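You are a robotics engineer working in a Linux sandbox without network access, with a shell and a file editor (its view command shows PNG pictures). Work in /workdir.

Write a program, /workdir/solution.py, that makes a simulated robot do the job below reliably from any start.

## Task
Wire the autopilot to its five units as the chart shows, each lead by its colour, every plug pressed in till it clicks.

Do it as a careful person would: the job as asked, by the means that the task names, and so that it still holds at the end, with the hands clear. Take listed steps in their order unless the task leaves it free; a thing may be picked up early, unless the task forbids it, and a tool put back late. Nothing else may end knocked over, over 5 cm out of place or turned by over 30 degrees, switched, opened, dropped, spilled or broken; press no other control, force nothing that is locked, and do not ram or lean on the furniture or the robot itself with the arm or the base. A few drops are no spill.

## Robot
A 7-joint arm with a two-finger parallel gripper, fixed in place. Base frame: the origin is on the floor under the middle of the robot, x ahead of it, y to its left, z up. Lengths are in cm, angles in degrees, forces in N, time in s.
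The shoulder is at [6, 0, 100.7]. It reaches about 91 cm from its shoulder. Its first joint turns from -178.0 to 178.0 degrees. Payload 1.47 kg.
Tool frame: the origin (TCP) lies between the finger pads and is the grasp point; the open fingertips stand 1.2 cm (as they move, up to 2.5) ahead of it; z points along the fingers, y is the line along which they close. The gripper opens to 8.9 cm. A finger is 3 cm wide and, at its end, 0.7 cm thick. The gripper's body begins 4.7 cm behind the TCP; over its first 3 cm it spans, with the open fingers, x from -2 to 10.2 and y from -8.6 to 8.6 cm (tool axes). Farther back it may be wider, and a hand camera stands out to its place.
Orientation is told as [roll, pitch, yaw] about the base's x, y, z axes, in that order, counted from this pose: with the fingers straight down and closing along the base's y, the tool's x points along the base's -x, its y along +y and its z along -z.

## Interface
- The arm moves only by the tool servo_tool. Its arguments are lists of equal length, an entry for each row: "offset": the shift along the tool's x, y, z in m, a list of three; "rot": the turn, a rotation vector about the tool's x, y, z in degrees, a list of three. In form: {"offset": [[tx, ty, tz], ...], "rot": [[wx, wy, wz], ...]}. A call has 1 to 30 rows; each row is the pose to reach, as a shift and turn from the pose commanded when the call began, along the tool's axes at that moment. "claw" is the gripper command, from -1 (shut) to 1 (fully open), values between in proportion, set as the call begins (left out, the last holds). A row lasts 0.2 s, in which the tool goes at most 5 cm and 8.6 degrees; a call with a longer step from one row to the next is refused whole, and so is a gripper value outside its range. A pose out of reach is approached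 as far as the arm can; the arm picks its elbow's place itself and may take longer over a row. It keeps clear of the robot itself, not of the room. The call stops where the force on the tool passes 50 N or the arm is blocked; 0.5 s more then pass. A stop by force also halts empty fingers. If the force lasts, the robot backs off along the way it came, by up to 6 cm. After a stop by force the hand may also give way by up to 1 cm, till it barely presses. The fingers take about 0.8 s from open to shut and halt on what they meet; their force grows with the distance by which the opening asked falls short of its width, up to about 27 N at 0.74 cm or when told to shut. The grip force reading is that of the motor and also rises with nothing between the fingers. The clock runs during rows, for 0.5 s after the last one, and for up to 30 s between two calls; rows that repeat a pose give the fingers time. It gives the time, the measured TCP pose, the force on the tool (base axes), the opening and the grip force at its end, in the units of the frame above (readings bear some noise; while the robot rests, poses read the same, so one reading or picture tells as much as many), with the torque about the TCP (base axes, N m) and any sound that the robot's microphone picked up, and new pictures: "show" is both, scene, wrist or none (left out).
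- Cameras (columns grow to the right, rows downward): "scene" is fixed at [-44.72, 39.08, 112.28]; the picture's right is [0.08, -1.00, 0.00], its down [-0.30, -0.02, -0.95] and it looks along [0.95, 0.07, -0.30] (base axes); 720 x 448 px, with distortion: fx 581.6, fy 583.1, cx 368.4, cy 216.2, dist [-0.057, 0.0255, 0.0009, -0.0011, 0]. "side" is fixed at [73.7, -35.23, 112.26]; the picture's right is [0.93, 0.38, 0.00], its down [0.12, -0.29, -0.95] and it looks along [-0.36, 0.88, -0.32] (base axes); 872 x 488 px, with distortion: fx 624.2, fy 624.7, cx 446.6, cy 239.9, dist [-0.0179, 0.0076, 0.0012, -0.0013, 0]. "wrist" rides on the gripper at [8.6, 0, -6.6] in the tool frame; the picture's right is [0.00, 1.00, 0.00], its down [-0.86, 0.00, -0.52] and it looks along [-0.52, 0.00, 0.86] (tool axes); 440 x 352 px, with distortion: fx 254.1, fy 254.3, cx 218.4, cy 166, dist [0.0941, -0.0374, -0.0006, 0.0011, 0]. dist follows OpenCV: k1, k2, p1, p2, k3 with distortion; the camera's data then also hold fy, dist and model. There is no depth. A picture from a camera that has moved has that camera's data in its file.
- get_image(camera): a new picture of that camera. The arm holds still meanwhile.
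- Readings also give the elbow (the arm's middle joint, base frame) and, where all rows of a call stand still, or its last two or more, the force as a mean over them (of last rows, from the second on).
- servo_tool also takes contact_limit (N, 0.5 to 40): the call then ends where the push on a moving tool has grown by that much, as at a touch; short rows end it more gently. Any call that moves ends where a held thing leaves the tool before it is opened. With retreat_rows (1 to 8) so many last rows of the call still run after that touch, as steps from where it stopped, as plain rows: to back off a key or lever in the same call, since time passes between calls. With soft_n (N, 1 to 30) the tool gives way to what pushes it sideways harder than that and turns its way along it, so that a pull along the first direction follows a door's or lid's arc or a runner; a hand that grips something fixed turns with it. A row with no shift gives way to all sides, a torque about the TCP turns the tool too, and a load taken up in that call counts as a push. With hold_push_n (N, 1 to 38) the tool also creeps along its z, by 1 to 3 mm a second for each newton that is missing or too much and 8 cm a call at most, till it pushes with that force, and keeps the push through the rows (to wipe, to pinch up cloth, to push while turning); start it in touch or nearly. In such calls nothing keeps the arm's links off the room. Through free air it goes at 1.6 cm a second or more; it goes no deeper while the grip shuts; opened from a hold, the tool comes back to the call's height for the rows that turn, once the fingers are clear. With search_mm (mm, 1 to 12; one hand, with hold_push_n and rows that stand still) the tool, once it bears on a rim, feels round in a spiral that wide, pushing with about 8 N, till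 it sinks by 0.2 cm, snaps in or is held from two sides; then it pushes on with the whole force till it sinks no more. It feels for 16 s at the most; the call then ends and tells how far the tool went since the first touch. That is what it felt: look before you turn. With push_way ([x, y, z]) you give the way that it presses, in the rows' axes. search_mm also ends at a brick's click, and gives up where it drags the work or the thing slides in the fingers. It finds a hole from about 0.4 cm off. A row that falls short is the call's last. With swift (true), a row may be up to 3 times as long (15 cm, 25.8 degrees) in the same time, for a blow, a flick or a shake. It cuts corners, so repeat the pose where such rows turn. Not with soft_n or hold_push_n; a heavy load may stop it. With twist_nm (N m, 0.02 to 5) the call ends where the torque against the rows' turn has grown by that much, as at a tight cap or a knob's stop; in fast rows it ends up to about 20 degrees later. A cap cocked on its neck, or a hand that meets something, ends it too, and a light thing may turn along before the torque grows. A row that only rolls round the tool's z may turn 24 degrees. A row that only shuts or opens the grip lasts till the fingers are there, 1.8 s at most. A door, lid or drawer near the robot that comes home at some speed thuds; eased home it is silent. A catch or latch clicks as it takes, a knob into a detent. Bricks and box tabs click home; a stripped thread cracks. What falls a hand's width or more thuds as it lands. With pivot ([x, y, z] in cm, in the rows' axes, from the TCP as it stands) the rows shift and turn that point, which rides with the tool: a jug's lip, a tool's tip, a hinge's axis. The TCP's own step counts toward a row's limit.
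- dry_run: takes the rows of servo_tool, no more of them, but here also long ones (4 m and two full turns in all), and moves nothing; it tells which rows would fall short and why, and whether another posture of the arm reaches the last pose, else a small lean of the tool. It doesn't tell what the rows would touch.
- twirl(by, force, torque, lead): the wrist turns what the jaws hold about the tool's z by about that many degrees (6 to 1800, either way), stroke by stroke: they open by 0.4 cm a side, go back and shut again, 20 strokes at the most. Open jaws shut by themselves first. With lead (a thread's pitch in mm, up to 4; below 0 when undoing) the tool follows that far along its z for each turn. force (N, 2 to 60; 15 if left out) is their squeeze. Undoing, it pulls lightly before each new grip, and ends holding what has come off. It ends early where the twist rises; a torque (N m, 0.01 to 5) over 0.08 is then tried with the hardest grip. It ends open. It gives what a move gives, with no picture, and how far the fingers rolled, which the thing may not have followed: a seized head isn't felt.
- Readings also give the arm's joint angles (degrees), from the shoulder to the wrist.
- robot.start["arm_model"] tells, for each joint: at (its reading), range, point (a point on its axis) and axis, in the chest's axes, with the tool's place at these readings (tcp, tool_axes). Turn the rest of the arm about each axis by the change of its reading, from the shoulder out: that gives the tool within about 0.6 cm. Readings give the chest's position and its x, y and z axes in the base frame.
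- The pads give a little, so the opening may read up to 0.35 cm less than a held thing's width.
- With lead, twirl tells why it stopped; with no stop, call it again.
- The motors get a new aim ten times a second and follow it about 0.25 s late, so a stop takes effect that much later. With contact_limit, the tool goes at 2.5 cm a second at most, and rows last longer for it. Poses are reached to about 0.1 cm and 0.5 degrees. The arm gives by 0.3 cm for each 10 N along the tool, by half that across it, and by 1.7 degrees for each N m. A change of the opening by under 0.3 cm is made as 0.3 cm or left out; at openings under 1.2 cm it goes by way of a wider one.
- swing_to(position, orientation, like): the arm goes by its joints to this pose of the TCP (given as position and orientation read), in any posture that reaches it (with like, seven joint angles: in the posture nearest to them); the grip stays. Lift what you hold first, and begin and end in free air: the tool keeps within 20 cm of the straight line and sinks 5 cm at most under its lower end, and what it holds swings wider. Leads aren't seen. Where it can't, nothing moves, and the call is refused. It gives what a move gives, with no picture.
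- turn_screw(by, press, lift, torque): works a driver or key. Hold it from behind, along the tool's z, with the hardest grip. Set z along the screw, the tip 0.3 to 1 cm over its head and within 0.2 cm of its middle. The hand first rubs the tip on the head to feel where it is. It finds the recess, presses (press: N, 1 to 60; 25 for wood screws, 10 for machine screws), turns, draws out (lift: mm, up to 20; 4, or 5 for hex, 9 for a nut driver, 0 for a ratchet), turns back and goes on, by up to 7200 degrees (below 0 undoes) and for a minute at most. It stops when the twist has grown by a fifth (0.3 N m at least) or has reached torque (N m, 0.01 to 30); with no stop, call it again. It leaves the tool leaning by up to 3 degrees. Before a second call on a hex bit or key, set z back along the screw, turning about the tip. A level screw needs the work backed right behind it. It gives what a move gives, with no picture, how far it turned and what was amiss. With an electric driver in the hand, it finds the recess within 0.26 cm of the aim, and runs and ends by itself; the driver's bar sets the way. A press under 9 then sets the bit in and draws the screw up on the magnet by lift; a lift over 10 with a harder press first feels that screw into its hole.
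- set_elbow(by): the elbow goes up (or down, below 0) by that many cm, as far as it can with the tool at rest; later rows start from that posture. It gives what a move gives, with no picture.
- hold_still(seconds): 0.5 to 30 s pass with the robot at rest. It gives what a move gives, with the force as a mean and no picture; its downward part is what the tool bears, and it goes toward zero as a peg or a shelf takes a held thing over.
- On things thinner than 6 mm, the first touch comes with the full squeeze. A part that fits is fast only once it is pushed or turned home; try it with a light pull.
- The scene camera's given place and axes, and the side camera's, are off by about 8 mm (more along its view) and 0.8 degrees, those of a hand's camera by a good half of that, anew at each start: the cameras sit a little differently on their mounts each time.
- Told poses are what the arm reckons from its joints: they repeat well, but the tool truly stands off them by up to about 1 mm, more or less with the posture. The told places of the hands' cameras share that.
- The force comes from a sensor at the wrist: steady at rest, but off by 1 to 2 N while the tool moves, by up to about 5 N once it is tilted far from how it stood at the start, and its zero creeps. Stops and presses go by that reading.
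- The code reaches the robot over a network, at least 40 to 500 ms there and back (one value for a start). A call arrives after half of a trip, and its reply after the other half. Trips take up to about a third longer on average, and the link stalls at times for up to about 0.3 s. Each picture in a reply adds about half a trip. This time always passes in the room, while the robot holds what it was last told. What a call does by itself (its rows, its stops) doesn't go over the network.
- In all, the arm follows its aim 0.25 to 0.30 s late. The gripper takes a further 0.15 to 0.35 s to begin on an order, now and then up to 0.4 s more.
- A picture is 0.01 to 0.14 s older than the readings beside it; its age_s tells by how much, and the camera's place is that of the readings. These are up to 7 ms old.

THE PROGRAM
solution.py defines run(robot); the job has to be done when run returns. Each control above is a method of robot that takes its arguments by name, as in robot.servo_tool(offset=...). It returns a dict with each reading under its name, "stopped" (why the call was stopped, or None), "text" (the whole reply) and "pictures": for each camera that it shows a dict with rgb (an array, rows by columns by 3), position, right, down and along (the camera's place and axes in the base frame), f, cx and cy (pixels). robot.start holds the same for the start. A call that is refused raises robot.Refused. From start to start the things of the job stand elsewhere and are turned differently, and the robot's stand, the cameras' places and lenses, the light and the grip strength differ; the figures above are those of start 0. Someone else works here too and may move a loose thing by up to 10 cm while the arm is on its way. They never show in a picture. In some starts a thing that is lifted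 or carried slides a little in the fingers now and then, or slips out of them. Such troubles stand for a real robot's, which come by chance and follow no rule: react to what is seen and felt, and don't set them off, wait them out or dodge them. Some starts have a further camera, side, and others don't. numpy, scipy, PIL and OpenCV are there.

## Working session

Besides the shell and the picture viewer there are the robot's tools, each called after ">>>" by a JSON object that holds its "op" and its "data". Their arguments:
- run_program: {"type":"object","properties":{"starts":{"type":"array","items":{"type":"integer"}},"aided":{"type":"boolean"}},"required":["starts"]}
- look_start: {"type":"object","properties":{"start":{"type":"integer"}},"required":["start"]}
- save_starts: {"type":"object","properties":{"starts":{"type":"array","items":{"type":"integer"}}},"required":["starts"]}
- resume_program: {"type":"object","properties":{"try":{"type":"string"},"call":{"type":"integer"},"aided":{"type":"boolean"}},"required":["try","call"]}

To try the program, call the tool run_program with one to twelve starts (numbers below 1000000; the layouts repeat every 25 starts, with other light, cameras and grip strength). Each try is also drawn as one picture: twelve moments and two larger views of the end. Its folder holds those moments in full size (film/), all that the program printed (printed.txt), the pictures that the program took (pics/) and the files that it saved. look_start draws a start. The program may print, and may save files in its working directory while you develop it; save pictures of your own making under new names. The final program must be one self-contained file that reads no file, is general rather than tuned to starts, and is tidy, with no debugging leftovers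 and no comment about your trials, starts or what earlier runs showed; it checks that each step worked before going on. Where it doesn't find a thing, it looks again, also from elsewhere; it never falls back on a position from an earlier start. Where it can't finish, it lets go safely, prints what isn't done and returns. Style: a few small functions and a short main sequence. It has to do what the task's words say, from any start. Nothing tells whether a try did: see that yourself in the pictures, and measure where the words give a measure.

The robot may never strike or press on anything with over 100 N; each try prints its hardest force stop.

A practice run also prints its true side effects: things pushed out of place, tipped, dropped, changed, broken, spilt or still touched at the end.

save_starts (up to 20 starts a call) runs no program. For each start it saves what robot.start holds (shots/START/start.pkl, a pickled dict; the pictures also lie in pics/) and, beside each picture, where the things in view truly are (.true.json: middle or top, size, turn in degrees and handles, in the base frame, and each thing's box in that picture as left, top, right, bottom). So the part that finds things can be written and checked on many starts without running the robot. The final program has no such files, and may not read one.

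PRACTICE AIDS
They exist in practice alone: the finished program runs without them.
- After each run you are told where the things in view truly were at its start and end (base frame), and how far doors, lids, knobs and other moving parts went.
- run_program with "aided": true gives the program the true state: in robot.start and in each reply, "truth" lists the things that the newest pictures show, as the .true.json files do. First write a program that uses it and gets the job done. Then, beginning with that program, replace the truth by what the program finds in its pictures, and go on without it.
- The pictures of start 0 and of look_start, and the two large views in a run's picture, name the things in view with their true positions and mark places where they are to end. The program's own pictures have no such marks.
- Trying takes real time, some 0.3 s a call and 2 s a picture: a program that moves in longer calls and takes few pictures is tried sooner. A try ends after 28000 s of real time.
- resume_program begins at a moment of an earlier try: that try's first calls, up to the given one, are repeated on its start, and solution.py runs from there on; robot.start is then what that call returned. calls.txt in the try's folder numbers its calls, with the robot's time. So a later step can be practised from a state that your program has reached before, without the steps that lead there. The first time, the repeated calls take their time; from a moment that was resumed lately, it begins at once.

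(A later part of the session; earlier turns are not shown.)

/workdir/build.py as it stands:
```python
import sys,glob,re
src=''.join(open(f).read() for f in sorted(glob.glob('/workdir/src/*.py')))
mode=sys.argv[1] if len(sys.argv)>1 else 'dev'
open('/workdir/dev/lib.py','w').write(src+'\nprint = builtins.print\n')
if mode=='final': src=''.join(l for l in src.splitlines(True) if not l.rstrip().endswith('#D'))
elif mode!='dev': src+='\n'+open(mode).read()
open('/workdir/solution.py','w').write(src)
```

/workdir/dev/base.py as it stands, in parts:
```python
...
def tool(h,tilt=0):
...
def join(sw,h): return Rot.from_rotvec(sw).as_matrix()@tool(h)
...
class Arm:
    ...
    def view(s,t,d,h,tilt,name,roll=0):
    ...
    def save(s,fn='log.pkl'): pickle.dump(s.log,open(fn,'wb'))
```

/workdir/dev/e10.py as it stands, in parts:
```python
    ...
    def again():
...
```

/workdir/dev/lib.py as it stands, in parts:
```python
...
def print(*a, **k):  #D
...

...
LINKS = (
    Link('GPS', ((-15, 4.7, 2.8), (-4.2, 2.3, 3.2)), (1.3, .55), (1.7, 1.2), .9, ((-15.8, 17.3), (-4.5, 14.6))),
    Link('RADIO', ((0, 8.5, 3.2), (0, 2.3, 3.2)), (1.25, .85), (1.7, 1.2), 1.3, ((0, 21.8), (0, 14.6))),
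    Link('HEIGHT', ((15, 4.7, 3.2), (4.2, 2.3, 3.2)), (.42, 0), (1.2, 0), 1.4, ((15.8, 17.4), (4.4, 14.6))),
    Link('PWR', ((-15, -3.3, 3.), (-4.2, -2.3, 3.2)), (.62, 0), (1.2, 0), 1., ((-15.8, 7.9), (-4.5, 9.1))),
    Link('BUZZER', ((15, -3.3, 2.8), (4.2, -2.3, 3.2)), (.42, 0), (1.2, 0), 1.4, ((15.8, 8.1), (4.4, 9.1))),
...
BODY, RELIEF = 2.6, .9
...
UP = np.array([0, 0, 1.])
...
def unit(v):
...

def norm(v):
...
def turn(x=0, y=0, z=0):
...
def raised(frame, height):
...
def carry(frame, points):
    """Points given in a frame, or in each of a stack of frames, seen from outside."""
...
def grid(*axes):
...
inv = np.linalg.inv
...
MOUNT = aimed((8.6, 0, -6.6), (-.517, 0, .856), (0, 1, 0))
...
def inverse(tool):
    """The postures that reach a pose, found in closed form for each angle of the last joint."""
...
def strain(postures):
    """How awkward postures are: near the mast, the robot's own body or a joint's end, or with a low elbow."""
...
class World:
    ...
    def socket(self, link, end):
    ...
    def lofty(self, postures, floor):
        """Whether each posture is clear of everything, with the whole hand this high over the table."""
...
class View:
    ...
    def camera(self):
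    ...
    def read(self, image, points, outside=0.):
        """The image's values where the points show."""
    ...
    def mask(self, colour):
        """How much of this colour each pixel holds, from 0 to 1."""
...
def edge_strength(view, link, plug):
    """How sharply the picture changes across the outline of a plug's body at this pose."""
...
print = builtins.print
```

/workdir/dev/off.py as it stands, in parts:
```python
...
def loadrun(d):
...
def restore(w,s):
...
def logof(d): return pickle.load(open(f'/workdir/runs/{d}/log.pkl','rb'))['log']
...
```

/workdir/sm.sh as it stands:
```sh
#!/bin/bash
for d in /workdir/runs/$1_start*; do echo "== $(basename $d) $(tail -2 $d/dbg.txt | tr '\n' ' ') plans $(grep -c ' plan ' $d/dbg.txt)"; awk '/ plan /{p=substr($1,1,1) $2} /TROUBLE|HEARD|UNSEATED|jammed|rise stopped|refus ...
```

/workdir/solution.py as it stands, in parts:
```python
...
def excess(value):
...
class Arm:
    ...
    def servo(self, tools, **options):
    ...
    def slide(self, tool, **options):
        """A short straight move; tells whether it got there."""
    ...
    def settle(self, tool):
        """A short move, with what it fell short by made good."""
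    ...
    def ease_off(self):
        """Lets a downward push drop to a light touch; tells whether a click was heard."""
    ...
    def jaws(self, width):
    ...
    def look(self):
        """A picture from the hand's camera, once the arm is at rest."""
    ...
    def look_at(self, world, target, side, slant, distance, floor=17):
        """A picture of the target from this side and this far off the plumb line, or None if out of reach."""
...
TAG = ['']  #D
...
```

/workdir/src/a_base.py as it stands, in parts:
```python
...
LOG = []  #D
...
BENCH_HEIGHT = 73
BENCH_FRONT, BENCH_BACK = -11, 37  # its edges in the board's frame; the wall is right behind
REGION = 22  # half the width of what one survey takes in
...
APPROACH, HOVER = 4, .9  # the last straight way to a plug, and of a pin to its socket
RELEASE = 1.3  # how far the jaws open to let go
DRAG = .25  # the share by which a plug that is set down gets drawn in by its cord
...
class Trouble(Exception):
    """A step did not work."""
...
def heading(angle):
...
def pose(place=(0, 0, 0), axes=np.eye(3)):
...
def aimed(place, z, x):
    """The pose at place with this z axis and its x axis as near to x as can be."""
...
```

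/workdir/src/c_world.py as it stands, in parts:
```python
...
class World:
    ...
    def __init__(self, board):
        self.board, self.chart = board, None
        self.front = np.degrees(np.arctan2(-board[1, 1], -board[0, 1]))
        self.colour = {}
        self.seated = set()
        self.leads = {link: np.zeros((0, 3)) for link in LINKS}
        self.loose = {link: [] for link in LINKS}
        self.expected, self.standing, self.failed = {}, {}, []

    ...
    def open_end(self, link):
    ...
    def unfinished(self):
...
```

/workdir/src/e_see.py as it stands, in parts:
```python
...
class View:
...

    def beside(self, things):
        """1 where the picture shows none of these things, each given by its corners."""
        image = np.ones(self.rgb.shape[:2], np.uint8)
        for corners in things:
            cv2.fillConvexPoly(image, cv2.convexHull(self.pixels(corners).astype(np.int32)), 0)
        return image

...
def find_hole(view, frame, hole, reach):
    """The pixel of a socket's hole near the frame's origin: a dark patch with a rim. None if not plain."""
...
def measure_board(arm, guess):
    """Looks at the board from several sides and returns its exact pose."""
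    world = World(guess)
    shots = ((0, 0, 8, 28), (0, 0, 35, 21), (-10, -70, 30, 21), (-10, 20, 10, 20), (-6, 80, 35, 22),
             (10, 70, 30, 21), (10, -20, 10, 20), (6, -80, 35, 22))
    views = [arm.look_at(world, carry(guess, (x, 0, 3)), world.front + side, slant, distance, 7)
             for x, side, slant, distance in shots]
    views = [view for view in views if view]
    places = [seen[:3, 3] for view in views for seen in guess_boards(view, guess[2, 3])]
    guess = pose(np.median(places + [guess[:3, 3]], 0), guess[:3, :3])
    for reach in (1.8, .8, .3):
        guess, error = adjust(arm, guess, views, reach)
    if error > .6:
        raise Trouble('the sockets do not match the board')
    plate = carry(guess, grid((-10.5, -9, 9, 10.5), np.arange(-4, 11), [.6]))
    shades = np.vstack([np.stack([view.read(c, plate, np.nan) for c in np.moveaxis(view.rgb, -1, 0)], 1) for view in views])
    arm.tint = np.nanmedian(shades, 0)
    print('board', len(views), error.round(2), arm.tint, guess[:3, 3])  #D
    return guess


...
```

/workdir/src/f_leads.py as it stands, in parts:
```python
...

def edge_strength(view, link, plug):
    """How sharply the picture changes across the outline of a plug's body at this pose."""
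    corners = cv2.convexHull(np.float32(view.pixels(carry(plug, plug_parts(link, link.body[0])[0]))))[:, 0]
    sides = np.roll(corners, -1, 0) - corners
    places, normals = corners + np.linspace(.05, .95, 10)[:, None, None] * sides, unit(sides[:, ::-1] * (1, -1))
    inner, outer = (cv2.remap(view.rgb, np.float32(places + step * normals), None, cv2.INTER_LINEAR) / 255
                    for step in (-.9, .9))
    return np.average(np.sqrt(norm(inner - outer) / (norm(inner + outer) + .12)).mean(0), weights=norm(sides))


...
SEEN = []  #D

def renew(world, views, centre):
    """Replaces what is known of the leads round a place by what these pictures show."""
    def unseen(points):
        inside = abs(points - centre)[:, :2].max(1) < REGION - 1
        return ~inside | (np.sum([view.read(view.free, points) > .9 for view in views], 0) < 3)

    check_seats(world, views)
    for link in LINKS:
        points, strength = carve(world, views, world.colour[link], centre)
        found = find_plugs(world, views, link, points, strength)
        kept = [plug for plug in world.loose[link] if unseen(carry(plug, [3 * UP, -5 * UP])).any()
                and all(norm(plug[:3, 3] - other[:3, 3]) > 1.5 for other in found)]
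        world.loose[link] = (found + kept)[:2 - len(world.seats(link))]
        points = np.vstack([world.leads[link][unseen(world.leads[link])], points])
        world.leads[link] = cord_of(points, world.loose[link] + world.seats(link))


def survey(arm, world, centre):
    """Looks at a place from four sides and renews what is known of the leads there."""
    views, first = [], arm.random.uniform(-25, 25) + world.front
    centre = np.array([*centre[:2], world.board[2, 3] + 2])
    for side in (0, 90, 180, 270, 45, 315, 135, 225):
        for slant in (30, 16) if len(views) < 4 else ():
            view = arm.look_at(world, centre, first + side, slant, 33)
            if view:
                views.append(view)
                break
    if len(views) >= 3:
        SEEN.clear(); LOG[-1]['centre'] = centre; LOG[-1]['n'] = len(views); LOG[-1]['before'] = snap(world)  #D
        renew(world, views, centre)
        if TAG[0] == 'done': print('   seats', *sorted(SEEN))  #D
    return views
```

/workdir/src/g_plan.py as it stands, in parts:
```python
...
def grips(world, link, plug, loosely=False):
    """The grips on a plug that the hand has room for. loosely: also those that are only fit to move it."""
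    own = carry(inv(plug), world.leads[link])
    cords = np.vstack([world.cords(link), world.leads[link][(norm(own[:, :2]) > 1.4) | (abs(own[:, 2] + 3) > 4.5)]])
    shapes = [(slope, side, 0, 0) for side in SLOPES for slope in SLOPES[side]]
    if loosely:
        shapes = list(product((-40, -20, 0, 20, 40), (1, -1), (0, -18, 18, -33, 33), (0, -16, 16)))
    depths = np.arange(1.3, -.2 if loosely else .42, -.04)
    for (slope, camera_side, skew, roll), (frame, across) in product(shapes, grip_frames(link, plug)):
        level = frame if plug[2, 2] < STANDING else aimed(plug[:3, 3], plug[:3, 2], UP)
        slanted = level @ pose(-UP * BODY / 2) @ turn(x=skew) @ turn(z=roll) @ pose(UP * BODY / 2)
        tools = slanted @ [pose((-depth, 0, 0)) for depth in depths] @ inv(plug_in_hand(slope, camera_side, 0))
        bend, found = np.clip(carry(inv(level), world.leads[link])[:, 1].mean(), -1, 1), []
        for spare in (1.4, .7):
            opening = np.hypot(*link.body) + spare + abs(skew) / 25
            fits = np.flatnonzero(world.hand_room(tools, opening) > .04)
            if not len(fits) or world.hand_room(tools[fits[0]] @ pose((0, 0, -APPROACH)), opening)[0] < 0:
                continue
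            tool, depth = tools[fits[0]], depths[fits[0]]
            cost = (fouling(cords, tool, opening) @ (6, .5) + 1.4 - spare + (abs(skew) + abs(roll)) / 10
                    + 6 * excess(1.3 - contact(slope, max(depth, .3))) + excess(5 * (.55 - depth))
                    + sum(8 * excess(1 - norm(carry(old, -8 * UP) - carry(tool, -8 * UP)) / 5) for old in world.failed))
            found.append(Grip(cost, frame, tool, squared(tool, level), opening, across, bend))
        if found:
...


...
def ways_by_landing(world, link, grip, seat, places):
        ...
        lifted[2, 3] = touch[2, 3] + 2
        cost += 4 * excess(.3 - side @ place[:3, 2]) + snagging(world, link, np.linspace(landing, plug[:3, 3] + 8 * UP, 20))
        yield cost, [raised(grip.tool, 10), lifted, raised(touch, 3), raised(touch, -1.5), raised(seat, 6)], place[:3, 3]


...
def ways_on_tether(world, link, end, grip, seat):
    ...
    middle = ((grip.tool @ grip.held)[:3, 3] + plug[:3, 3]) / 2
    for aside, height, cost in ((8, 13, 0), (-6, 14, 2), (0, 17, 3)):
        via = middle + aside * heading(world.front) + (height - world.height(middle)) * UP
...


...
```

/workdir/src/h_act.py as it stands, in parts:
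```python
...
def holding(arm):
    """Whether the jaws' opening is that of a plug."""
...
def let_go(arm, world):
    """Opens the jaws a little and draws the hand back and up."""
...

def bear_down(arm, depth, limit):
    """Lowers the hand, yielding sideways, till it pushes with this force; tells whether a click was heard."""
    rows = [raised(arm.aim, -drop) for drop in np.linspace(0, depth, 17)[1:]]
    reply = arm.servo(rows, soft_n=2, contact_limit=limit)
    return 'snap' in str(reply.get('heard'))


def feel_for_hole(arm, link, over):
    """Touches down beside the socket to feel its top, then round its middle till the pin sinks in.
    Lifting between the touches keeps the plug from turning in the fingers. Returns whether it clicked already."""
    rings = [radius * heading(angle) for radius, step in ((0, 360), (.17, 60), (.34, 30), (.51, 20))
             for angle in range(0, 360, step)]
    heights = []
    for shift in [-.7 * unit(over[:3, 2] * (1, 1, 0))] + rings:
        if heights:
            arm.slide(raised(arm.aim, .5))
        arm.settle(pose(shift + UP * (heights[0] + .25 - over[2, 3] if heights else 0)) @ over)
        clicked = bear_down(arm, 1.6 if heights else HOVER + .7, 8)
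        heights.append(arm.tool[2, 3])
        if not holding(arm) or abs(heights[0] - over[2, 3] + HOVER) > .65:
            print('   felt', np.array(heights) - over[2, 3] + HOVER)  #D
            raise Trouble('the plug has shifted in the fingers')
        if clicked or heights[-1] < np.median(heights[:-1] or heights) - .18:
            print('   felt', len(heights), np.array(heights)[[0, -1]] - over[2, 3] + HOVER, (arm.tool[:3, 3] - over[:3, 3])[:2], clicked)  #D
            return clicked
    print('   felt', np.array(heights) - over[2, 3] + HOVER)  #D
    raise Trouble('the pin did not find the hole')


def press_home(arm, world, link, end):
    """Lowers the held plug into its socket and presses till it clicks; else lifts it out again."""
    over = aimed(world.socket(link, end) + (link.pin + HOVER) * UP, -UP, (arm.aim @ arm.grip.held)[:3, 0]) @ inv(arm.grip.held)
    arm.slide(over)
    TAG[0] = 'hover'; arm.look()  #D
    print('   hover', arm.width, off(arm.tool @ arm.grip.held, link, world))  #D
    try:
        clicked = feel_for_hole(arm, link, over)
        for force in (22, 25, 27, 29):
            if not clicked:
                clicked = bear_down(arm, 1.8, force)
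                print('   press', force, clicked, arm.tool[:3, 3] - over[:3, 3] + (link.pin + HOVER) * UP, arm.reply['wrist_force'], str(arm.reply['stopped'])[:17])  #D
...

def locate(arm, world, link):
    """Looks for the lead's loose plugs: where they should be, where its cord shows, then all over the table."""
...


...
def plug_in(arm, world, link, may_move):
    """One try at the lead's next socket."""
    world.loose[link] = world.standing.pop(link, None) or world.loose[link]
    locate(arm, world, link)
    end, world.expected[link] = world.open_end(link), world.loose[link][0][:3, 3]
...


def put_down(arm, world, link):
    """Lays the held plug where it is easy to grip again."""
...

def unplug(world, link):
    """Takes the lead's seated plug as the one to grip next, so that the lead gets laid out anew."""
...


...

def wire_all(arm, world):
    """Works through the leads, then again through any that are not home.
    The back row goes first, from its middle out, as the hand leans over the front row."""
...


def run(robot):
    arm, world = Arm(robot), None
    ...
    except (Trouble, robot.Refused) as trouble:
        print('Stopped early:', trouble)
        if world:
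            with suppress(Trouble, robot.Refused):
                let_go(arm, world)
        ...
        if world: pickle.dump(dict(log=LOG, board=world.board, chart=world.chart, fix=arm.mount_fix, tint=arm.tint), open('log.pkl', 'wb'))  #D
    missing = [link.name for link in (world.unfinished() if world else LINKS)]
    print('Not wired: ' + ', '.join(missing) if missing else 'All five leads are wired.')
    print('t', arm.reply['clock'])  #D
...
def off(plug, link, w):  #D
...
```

View /workdir/dev/v.png

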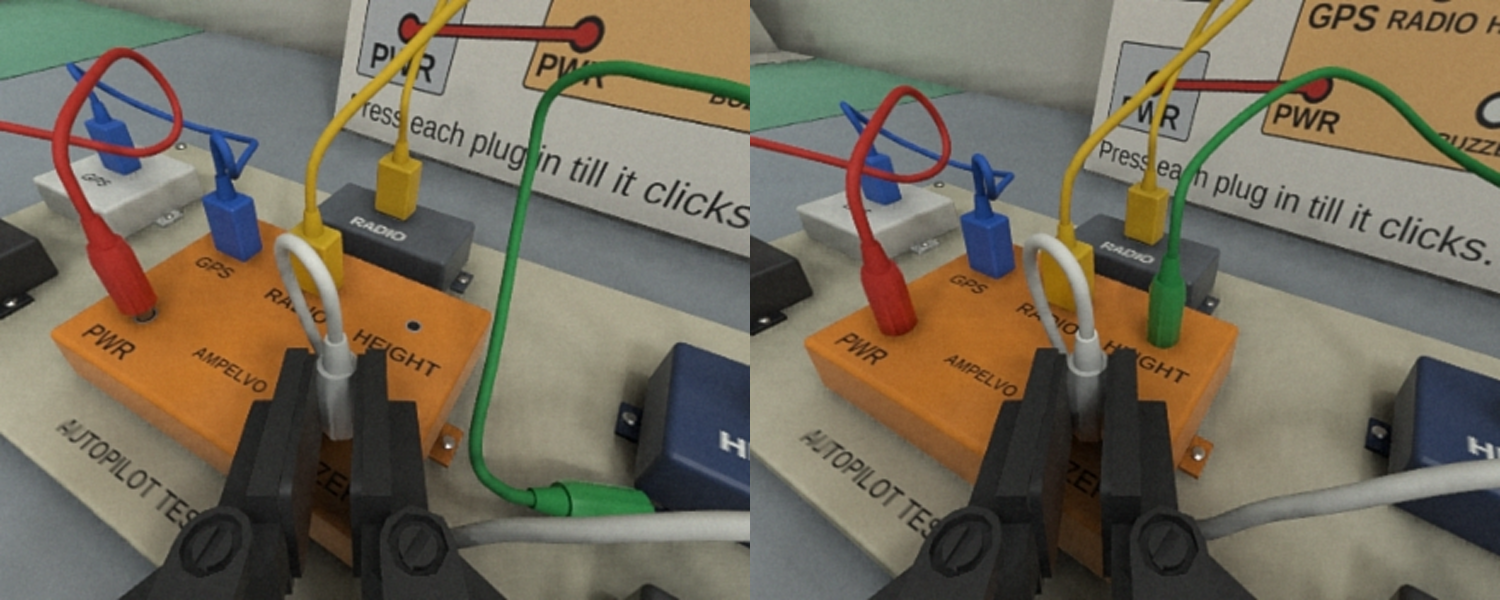

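```bash
cd /workdir && python3 build.py >/dev/null && cd dev && cat > t32.py <<'EOF'
import sys; sys.path.insert(0,'/workdir/dev')
from off import *
import os
lifts=np.arange(-.4,.81,.02)
def foot(view,link,home):
    """edge strength along the near foot of the body, for each lift"""
    eye=carry(inv(home),view.camera[:3,3]); wide,thick=link.body
    a=np.arctan2(eye[1],eye[0])+np.linspace(-.9,.9,13); d=np.c_[np.cos(a),np.sin(a)]
    r=wide/2 if not thick else np.min(np.array([thick/2,wide/2])/(abs(d)+1e-9),1,keepdims=True)
    pts=np.c_[d*r,np.zeros(len(a))]
    P=carry(home,pts)[None]+lifts[:,None,None]*UP
    rgb=np.stack([view.read(np.float32(c),P) for c in np.moveaxis(view.rgb,-1,0)],-1)/255
    k=4
    inner,outer=rgb[2*k:],rgb[:-2*k]
    e=np.sqrt(norm(inner-outer)/(norm(inner+outer)+.12)).mean(1)
    m=view.read(view.mask(W.colour[link]),P).mean(1)
    return e,m
rows=[]
for d in sorted(glob.glob('/workdir/runs/03[01]_*')+glob.glob('/workdir/runs/041*')):
    d=os.path.basename(d); arm,W,V=loadrun(d)
    for v in V:
        if v.tag not in ('hover','ready','grip'): continue
        for li,L in enumerate(LINKS):
            for end in (0,1):
                s=W.socket(L,end); T=[t for t in v.truth or [] if t['name']==W.colour[L]+' plug' and norm(np.array(t['centre'])-s-UP*.8)<.7 and t['tilt']<6]
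                if not T: continue
                home=W.home(L,end); ray=v.camera[:3,3]-s; slant=np.degrees(np.arccos(unit(ray)[2]))
                if norm(ray)>27 or slant<35 or v.read(v.free,carry(home,grid((-1,1),(-1,1),(.5,-1.5)))).min()<.99: continue
                e,m=foot(v,L,home); true=T[0]['centre'][2]-s[2]-(BODY-L.pin)/2
                half=(m[-10:].mean()+m[:5].mean())/2
                rows.append((li,end,norm(ray),slant,true,lifts[4:-4][e.argmax()],e.max(),lifts[np.argmax(m>half)],m[-10:].mean()-m[:5].mean()))
R=np.array(rows); np.save('t32.npy',R)
for li in range(5):
    for end in (0,1):
        r=R[(R[:,0]==li)&(R[:,1]==end)&(R[:,8]>.5)]
        if len(r): print('bygrw'[li],end,len(r),'of',((R[:,0]==li)&(R[:,1]==end)).sum(),'dist',np.median(r[:,2]).round(),'slant',np.median(r[:,3]).round(),'edge',np.percentile(r[:,5]-r[:,4],[2,16,50,84,98]),'mask',np.percentile(r[:,7]-r[:,4],[2,16,50,84,98]))
EOF
python3 t32.py
```

```text
b 0 59 of 64 dist 20.0 slant 52.0 edge [-0.11 -0.04  0.04  0.14  0.25] mask [-0.02  0.    0.09  0.19  0.39]
b 1 66 of 84 dist 21.0 slant 48.0 edge [-0.04 -0.01  0.06  0.14  0.29] mask [0.08 0.15 0.2  0.33 0.5 ]
y 0 109 of 123 dist 20.0 slant 51.0 edge [-0.13 -0.04  0.06  0.13  0.43] mask [-0.12 -0.05  0.02  0.1   0.33]
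y 1 81 of 95 dist 25.0 slant 58.0 edge [-0.33 -0.1   0.01  0.09  0.28] mask [-0.14 -0.06  0.01  0.1   0.18]
g 0 28 of 33 dist 20.0 slant 45.0 edge [-0.06 -0.01  0.03  0.1   0.27] mask [0.05 0.16 0.23 0.35 0.46]
r 0 44 of 46 dist 21.0 slant 49.0 edge [-0.31 -0.09  0.03  0.09  0.17] mask [-0.21 -0.06  0.01  0.07  0.15]
r 1 42 of 52 dist 19.0 slant 48.0 edge [-0.25 -0.12  0.01  0.07  0.19] mask [-0.08 -0.04  0.1   0.19  0.36]
w 0 1 of 8 dist 12.0 slant 48.0 edge [0.01 0.01 0.01 0.01 0.01] mask [0.07 0.07 0.07 0.07 0.07]
```

```bash
cd /workdir/dev && python3 - <<'EOF'
s=open('t32.py').read()
s=s.replace("half=(m[-10:]","es=np.array([edge_strength(v,L,raised(home,l)) for l in lifts[::2]]); es=ndimage.gaussian_filter1d(es,1)\n                half=(m[-10:]").replace("lifts[np.argmax(m>half)],m[-10:].mean()-m[:5].mean()))","lifts[::2][es.argmax()],m[-10:].mean()-m[:5].mean(),id(v)%100000007+len(d)))").replace("&(R[:,8]>.5)","")
s+='''
for c in (5,7):
    res=[]
    for k in np.unique(R[:,9]):
        r=R[R[:,9]==k]
        if len(r)>=4: e=r[:,c]-r[:,4]; res+=list(e-np.median(e))
    print(len(res),np.percentile(res,[2,16,50,84,98]))
'''
open('t33.py','w').write(s)
EOF
python3 t33.py
```

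```text
b 0 64 of 64 dist 20.0 slant 52.0 edge [-0.11 -0.03  0.04  0.15  0.25] mask [-0.21 -0.14 -0.06  0.02  0.18]
b 1 84 of 84 dist 21.0 slant 48.0 edge [-0.04 -0.01  0.07  0.2   0.6 ] mask [-0.2  -0.12 -0.02  0.12  0.43]
y 0 123 of 123 dist 20.0 slant 51.0 edge [-0.25 -0.05  0.04  0.13  0.38] mask [-0.27 -0.16 -0.04  0.09  0.51]
y 1 95 of 95 dist 24.0 slant 58.0 edge [-0.32 -0.1   0.02  0.12  0.65] mask [-0.42 -0.21 -0.05  0.09  0.54]
g 0 33 of 33 dist 20.0 slant 45.0 edge [-0.09 -0.01  0.04  0.26  0.57] mask [-0.35 -0.21 -0.09  0.01  0.34]
g 1 54 of 54 dist 20.0 slant 52.0 edge [-0.06 -0.01  0.05  0.1   0.22] mask [-0.22 -0.09  0.    0.05  0.26]
r 0 46 of 46 dist 21.0 slant 49.0 edge [-0.31 -0.1   0.02  0.09  0.16] mask [-0.29 -0.14 -0.06  0.04  0.07]
r 1 52 of 52 dist 19.0 slant 53.0 edge [-0.25 -0.12  0.01  0.07  0.24] mask [-0.27 -0.17 -0.02  0.06  0.14]
w 0 8 of 8 dist 26.0 slant 59.0 edge [-0.27  0.01  0.34  0.44  0.5 ] mask [-0.4  -0.39 -0.21  0.25  0.63]
w 1 23 of 23 dist 15.0 slant 61.0 edge [-0.35 -0.29 -0.02  0.04  0.32] mask [-0.4  -0.37 -0.04  0.    0.05]
179 [-0.24 -0.06  0.    0.07  0.52]
179 [-0.32 -0.09  0.    0.09  0.62]
```

```bash
cd /workdir && cp -r src src_bak_0930 && python3 - <<'EOF'
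import re
def sub(f,a,b):
    s=open('src/'+f).read(); assert s.count(a)==1,(f,a,s.count(a)); open('src/'+f,'w').write(s.replace(a,b))
def block(f,a,z,b):
    s=open('src/'+f).read(); i=s.index(a); j=s.index(z,i); open('src/'+f,'w').write(s[:i]+b+s[j:])
sub('a_base.py',"BENCH_FRONT, BENCH_BACK = -11, 37  # its edges in the board's frame; the wall is right behind","WALL = 37  # how far behind the autopilot the bench ends")
sub('c_world.py','BENCH_BACK','WALL')
sub('c_world.py','self.expected, self.standing, self.failed = {}, {}, []','self.expected, self.failed = {}, []')
sub('e_see.py','''    def beside(self, things):''','''    def colours(self, points):
        return np.stack([self.read(channel, points, np.nan) for channel in np.moveaxis(self.rgb, -1, 0)], -1)

    def beside(self, things):''')
sub('e_see.py','''    shades = np.vstack([np.stack([view.read(c, plate, np.nan) for c in np.moveaxis(view.rgb, -1, 0)], 1) for view in views])
    arm.tint = np.nanmedian(shades, 0)''','''    arm.tint = np.nanmedian(np.vstack([view.colours(plate) for view in views]), 0)''')
block('f_leads.py','def edge_strength','def renew','''def showing(views, world, link, end):
    """The pictures in which the fingers hide neither this socket nor a plug in it."""
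    points = world.socket(link, end) + grid((-1, 1), (-1, 1), (0, 2))
    return [view for view in views if view.read(view.free, points).min() > .99]


def check_seats(world, views):
    """Takes back each seated plug whose socket the pictures show open."""
    for link, end in list(world.seated):
        socket = world.board @ pose(link.sockets[end])
        holes = sum(find_hole(view, socket, link.hole, .3) is not None for view in showing(views, world, link, end))
        if holes: print('  UNSEATED' if holes > 1 else '  HOLE', f'{world.colour[link][0]}{end} {holes}')  #D
        if holes > 1:
            world.seated.remove((link, end))
            world.expected[link] = socket[:3, 3]


def foot_edges(view, link, home, lifts):
    """For each lift of a seated plug, how sharply the picture changes across the near foot of its body."""
    eye = carry(inv(home), view.camera[:3, 3])
    ways = np.array([heading(np.degrees(np.arctan2(eye[1], eye[0])) + angle) for angle in range(-50, 51, 10)])
    size = (link.body[::-1] / (abs(ways[:, :2]) + 1e-9)).min(1, keepdims=True) if link.body[1] else link.body[0]
    foot = carry(home, ways * size / 2) + lifts[:, None, None] * UP
    above, below = view.colours(foot + .08 * UP), view.colours(foot - .08 * UP)
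    return np.sqrt(norm(above - below) / (norm(above + below) + 30)).mean(1)


def find_lifted(arm, world):
    """Looks at the seated plugs from low down. For each lead that has one not right home: its end and its lift."""
    TAG[0] = 'inspect'  #D
    views = [arm.look_at(world, carry(world.board, (x, 1, 3)), world.front + side, 50, 25, 12)
             for x, sides in ((-9, (-120, -70, -25, 25, 70)), (9, (-70, -25, 25, 70, 120))) for side in sides]
    lifts, lifted, out = np.arange(-.2, 1, .02), {}, []
    for link, end in world.seated:
        home = world.home(link, end)
        near = [view for view in showing(filter(None, views), world, link, end)
                if norm(view.camera[:3, 3] - home[:3, 3]) < 34]
        if len(near) > 1:
            edges = ndimage.gaussian_filter1d(np.mean([foot_edges(view, link, home, lifts) for view in near], 0), 2)
            out.append(f'{world.colour[link][0]}{end} {len(near)}/{lifts[edges.argmax()]:.2f}/{edges.max():.2f}')  #D
            if lifts[edges.argmax()] > SEATED:
                lifted[link] = end, lifts[edges.argmax()]
    print('  LIFTED' if lifted else '   lifts', len(list(filter(None, views))), *sorted(out))  #D
    return lifted


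''')
sub('f_leads.py',"lifts, lifted, out = np.arange(-.2, 1, .02), {}, []","lifts, lifted = np.arange(-.2, 1, .02), {}\n    out = []  #D")
sub('f_leads.py',"        SEEN.clear(); LOG[-1]","        LOG[-1]")
sub('f_leads.py',"        if TAG[0] == 'done': print('   seats', *sorted(SEEN))  #D\n","")
sub('f_leads.py',"        renew(world, views, centre)\n    return views","        renew(world, views, centre)")
sub('a_base.py',"RELEASE = 1.3","SEATED = .19  # a plug that shows higher than this over its socket is not home\nRELEASE = 1.3")
sub('g_plan.py',"bend, found = np.clip(carry(inv(level), world.leads[link])[:, 1].mean(), -1, 1), []","bend, found = np.clip(carry(inv(level), np.vstack([plug[:3, 3], world.leads[link]]))[:, 1].mean(), -1, 1), []")
sub('g_plan.py',"cost += 4 * excess(.3 - side","cost += 10 * excess(.3 - side")
sub('g_plan.py','''    for aside, height, cost in ((8, 13, 0)''','''    if norm(middle - plug[:3, 3]) < .6:
        yield 0, [], None
    for aside, height, cost in ((8, 13, 0)''')
block('h_act.py','def bear_down','def locate','''def bear_down(arm, depth, limit):
    """Lowers the hand, yielding sideways, till it pushes with this force; tells whether a click was heard."""
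    rows = [raised(arm.aim, -drop) for drop in np.arange(.1, depth, .1)]
    return 'snap' in str(arm.servo(rows, soft_n=2, contact_limit=limit).get('heard'))


def press(arm, link, top):
    """Presses a plug whose pin has dipped below the socket's top and tells whether it clicked.
    If it stalls nearly home, the fingers may bear on a cord: they then grip it higher."""
    start = arm.aim
    for force, higher in ((22, 0), (25, .35), (28, .7)):
        if higher:
            arm.jaws(arm.width + .6)
            arm.slide(raised(start, arm.tool[2, 3] + .35 - start[2, 3]))
            arm.jaws(0)
        clicked = bear_down(arm, 2.2, force) | arm.ease_off()
        print('   press', force, clicked, arm.tool[:3, 3] - start[:3, 3], round(top - arm.tool[2, 3] - link.pin, 2))  #D
        if clicked or top + higher - arm.tool[2, 3] < link.pin - .4 or norm(arm.tool[:2, 3] - start[:2, 3]) > .18:
            return clicked
    return False


def feel_and_press(arm, link, over):
    """Touches down beside the socket to feel its top, then in rings round its middle, and presses where the pin
    dips in. Lifting between the touches keeps the plug from turning in the fingers. Tells whether it clicked."""
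    rings = [radius * heading(angle) for radius, step in ((0, 360), (.17, 60), (.34, 30))
             for angle in range(0, 360, step)]
    heights, presses = [], 0
    for shift in [-.7 * unit(over[:3, 2] * (1, 1, 0))] + rings:
        start = pose(shift + UP * (max(heights) + .25 - over[2, 3] if heights else 0)) @ over
        arm.slide(raised(arm.aim, start[2, 3] - arm.aim[2, 3]))
        arm.settle(start)
        if bear_down(arm, 1.7, 8):
            return True
        heights.append(arm.tool[2, 3])
        if not holding(arm) or abs(max(heights[-4:]) - over[2, 3] + HOVER) > .65 or presses == 2:
            break
        if heights[-1] < max(heights[-4:]) - .1:
            print('   felt', np.array(heights) - over[2, 3] + HOVER)  #D
            if press(arm, link, max(heights[-4:])):
                return True
            heights, presses = heights + [heights[-1]] * 3, presses + 1
    print('   felt', np.array(heights) - over[2, 3] + HOVER)  #D
    return False


def press_home(arm, world, link, end):
    """Lowers the held plug into its socket and presses till it clicks; else lifts it out again."""
    hover = aimed(world.socket(link, end) + (link.pin + HOVER) * UP, -UP, (arm.aim @ arm.grip.held)[:3, 0])
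    over = hover @ inv(arm.grip.held)
    arm.slide(over)
    TAG[0] = 'hover'; arm.look()  #D
    print('   hover', arm.width, off(arm.tool @ arm.grip.held, link, world))  #D
    if not feel_and_press(arm, link, over):
        TAG[0] = 'failed'; arm.look(); print('   failed', off(arm.tool @ arm.grip.held, link, world))  #D
        arm.slide(raised(arm.aim, over[2, 3] + .5 - arm.aim[2, 3]))
        raise Trouble('the plug did not click')


''')
sub('h_act.py',"    world.loose[link] = world.standing.pop(link, None) or world.loose[link]\n","")
block('h_act.py','def unplug','def run(','''def unplug(world, link, end, lift=0):
    """Takes a plug in its socket as the one to grip next."""
    print('  UNPLUG', world.colour[link], end)  #D
    world.seated.discard((link, end))
    world.loose[link] = [raised(world.home(link, end), lift)]


def connect(arm, world, link):
    """Plugs in both ends of a lead, the unit's first, and looks whether they hold.
    If the second plug is too hard to get at, the first is taken out again to lay the lead anew."""
    stuck = 0
    for attempt in range(14):
        seats, stuck = len(world.seats(link)), stuck + 1
        try:
            plug_in(arm, world, link, attempt % 3 < 2)
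        except (Trouble, arm.robot.Refused) as trouble:
            print('  TROUBLE', str(trouble)[:100], 't', arm.reply['clock'])  #D
            stuck += 2 * isinstance(trouble, OutOfReach)
        if holding(arm):
            with suppress(Trouble, arm.robot.Refused):
                put_down(arm, world, link)
        let_go(arm, world)
        world.loose[link] = []
        if len(world.seats(link)) > seats:
            stuck = 0
        elif stuck > 5 and world.seats(link):
            unplug(world, link, 1 - world.open_end(link))
            stuck = 0
        if world.open_end(link) is None:
            TAG[0] = 'done'  #D
            survey(arm, world, (world.socket(link, 0) + world.socket(link, 1)) / 2)
        if world.open_end(link) is None or stuck > 8:
            return


def wire_all(arm, world):
    """Works through the leads, then again through any that are not home, and returns those that remain.
    The back row goes first, from its middle out, as the hand leans over the front row."""
    lifted = {}
    for _ in range(4):
        for link in sorted(LINKS, key=lambda link: abs(link.sockets[1][0]) - link.sockets[1][1]):
            if link in lifted and world.open_end(link) is None:
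                unplug(world, link, *lifted[link])
            if world.open_end(link) is not None:
                connect(arm, world, link)
        TAG[0] = 'done'  #D
        survey(arm, world, world.board[:3, 3])
        lifted = find_lifted(arm, world)
        if not lifted and not world.unfinished():
            break
    return {*lifted, *world.unfinished()}


''')
sub('h_act.py',"        wire_all(arm, world)\n    except","        missing = wire_all(arm, world)\n    except")
sub('h_act.py',"        print('Stopped early:', trouble)\n","        print('Stopped early:', trouble)\n        missing = world.unfinished() if world else LINKS\n")
sub('h_act.py',"""    missing = [link.name for link in (world.unfinished() if world else LINKS)]
    print('Not wired: ' + ', '.join(missing) if missing""","""    print('Not wired: ' + ', '.join(link.name for link in missing) if missing""")
EOF
sed -i 's/UNSEATED|jammed/UNSEATED|LIFTED|HOLE|UNPLUG|FORCE|jammed/' sm.sh
python3 build.py && python3 -m pyflakes solution.py 2>/dev/null | head; python3 -c "import ast;ast.parse(open('solution.py').read())"
```

```text
(no output)
```

```bash
cd /workdir/dev && cat > t34.py <<'EOF'
import sys; sys.path.insert(0,'/workdir/dev')
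from off import *
import lib
lib.print=builtins.print
d='041_start219'; arm,w,V=loadrun(d); restore(w,[l['state'] for l in logof(d) if 'state' in l][-1])
class A:
    k=0
    def look_at(s,world,target,side,slant,distance,floor=17):
        back = heading(side) * np.sin(np.radians(slant)) + UP * np.cos(np.radians(slant))
        camera = aimed(target + distance * back, -back, heading(side + 90))
        options = np.vstack([inverse(camera @ turn(z=roll) @ inv(MOUNT))[::2] for roll in range(0, 360, 20)])
        options=options[strain(options)<10] if len(options) else options
        builtins.print(round(side-world.front), len(options), world.lofty(options,floor).sum() if len(options) else 0,end='; ')
        s.k+=1; return V[-s.k]
print(find_lifted(A(),w)); check_seats(w,V[-4:])
for d in ('041_start213','041_start223'):
    arm,w,V=loadrun(d); restore(w,[l['state'] for l in logof(d) if 'state' in l][-1]); find_lifted(A(),w)
EOF
python3 t34.py
```

```text
-120 109 62; -70 246 84; -25 482 127; 25 712 183; 70 803 117; -70 556 139; -25 836 178; 25 1004 194; 70 430 102; 120 80 33;   LIFTED 10 b0 3/0.10/0.27 b1 6/0.14/0.25 g0 5/-0.06/0.21 g1 7/0.10/0.23 r0 2/0.06/0.21 r1 7/0.06/0.24 w0 4/0.06/0.26 y0 6/0.28/0.28 y1 6/0.12/0.15
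{Link(name='RADIO', sockets=((0, 8.5, 3.2), (0, 2.3, 3.2)), hole=(1.25, 0.85), body=(1.7, 1.2), pin=1.3, line=((0, 21.8), (0, 14.6))): (0, np.float64(0.27999999999999975))}
-120 247 67; -70 231 102; -25 207 96; 25 516 144; 70 797 217; -70 307 115; -25 442 142; 25 683 231; 70 658 173; 120 250 97;    lifts 10 b0 2/0.16/0.21
-120 292 87; -70 233 106; -25 221 102; 25 541 165; 70 820 209; -70 386 160; -25 565 184; 25 865 226; 70 530 148; 120 203 87;   LIFTED 10 b0 4/0.16/0.17 b1 5/0.14/0.22 g0 2/0.04/0.22 g1 7/0.12/0.26 r0 5/0.20/0.24 w1 3/0.04/0.20 y0 5/0.12/0.25 y1 7/0.16/0.16
```

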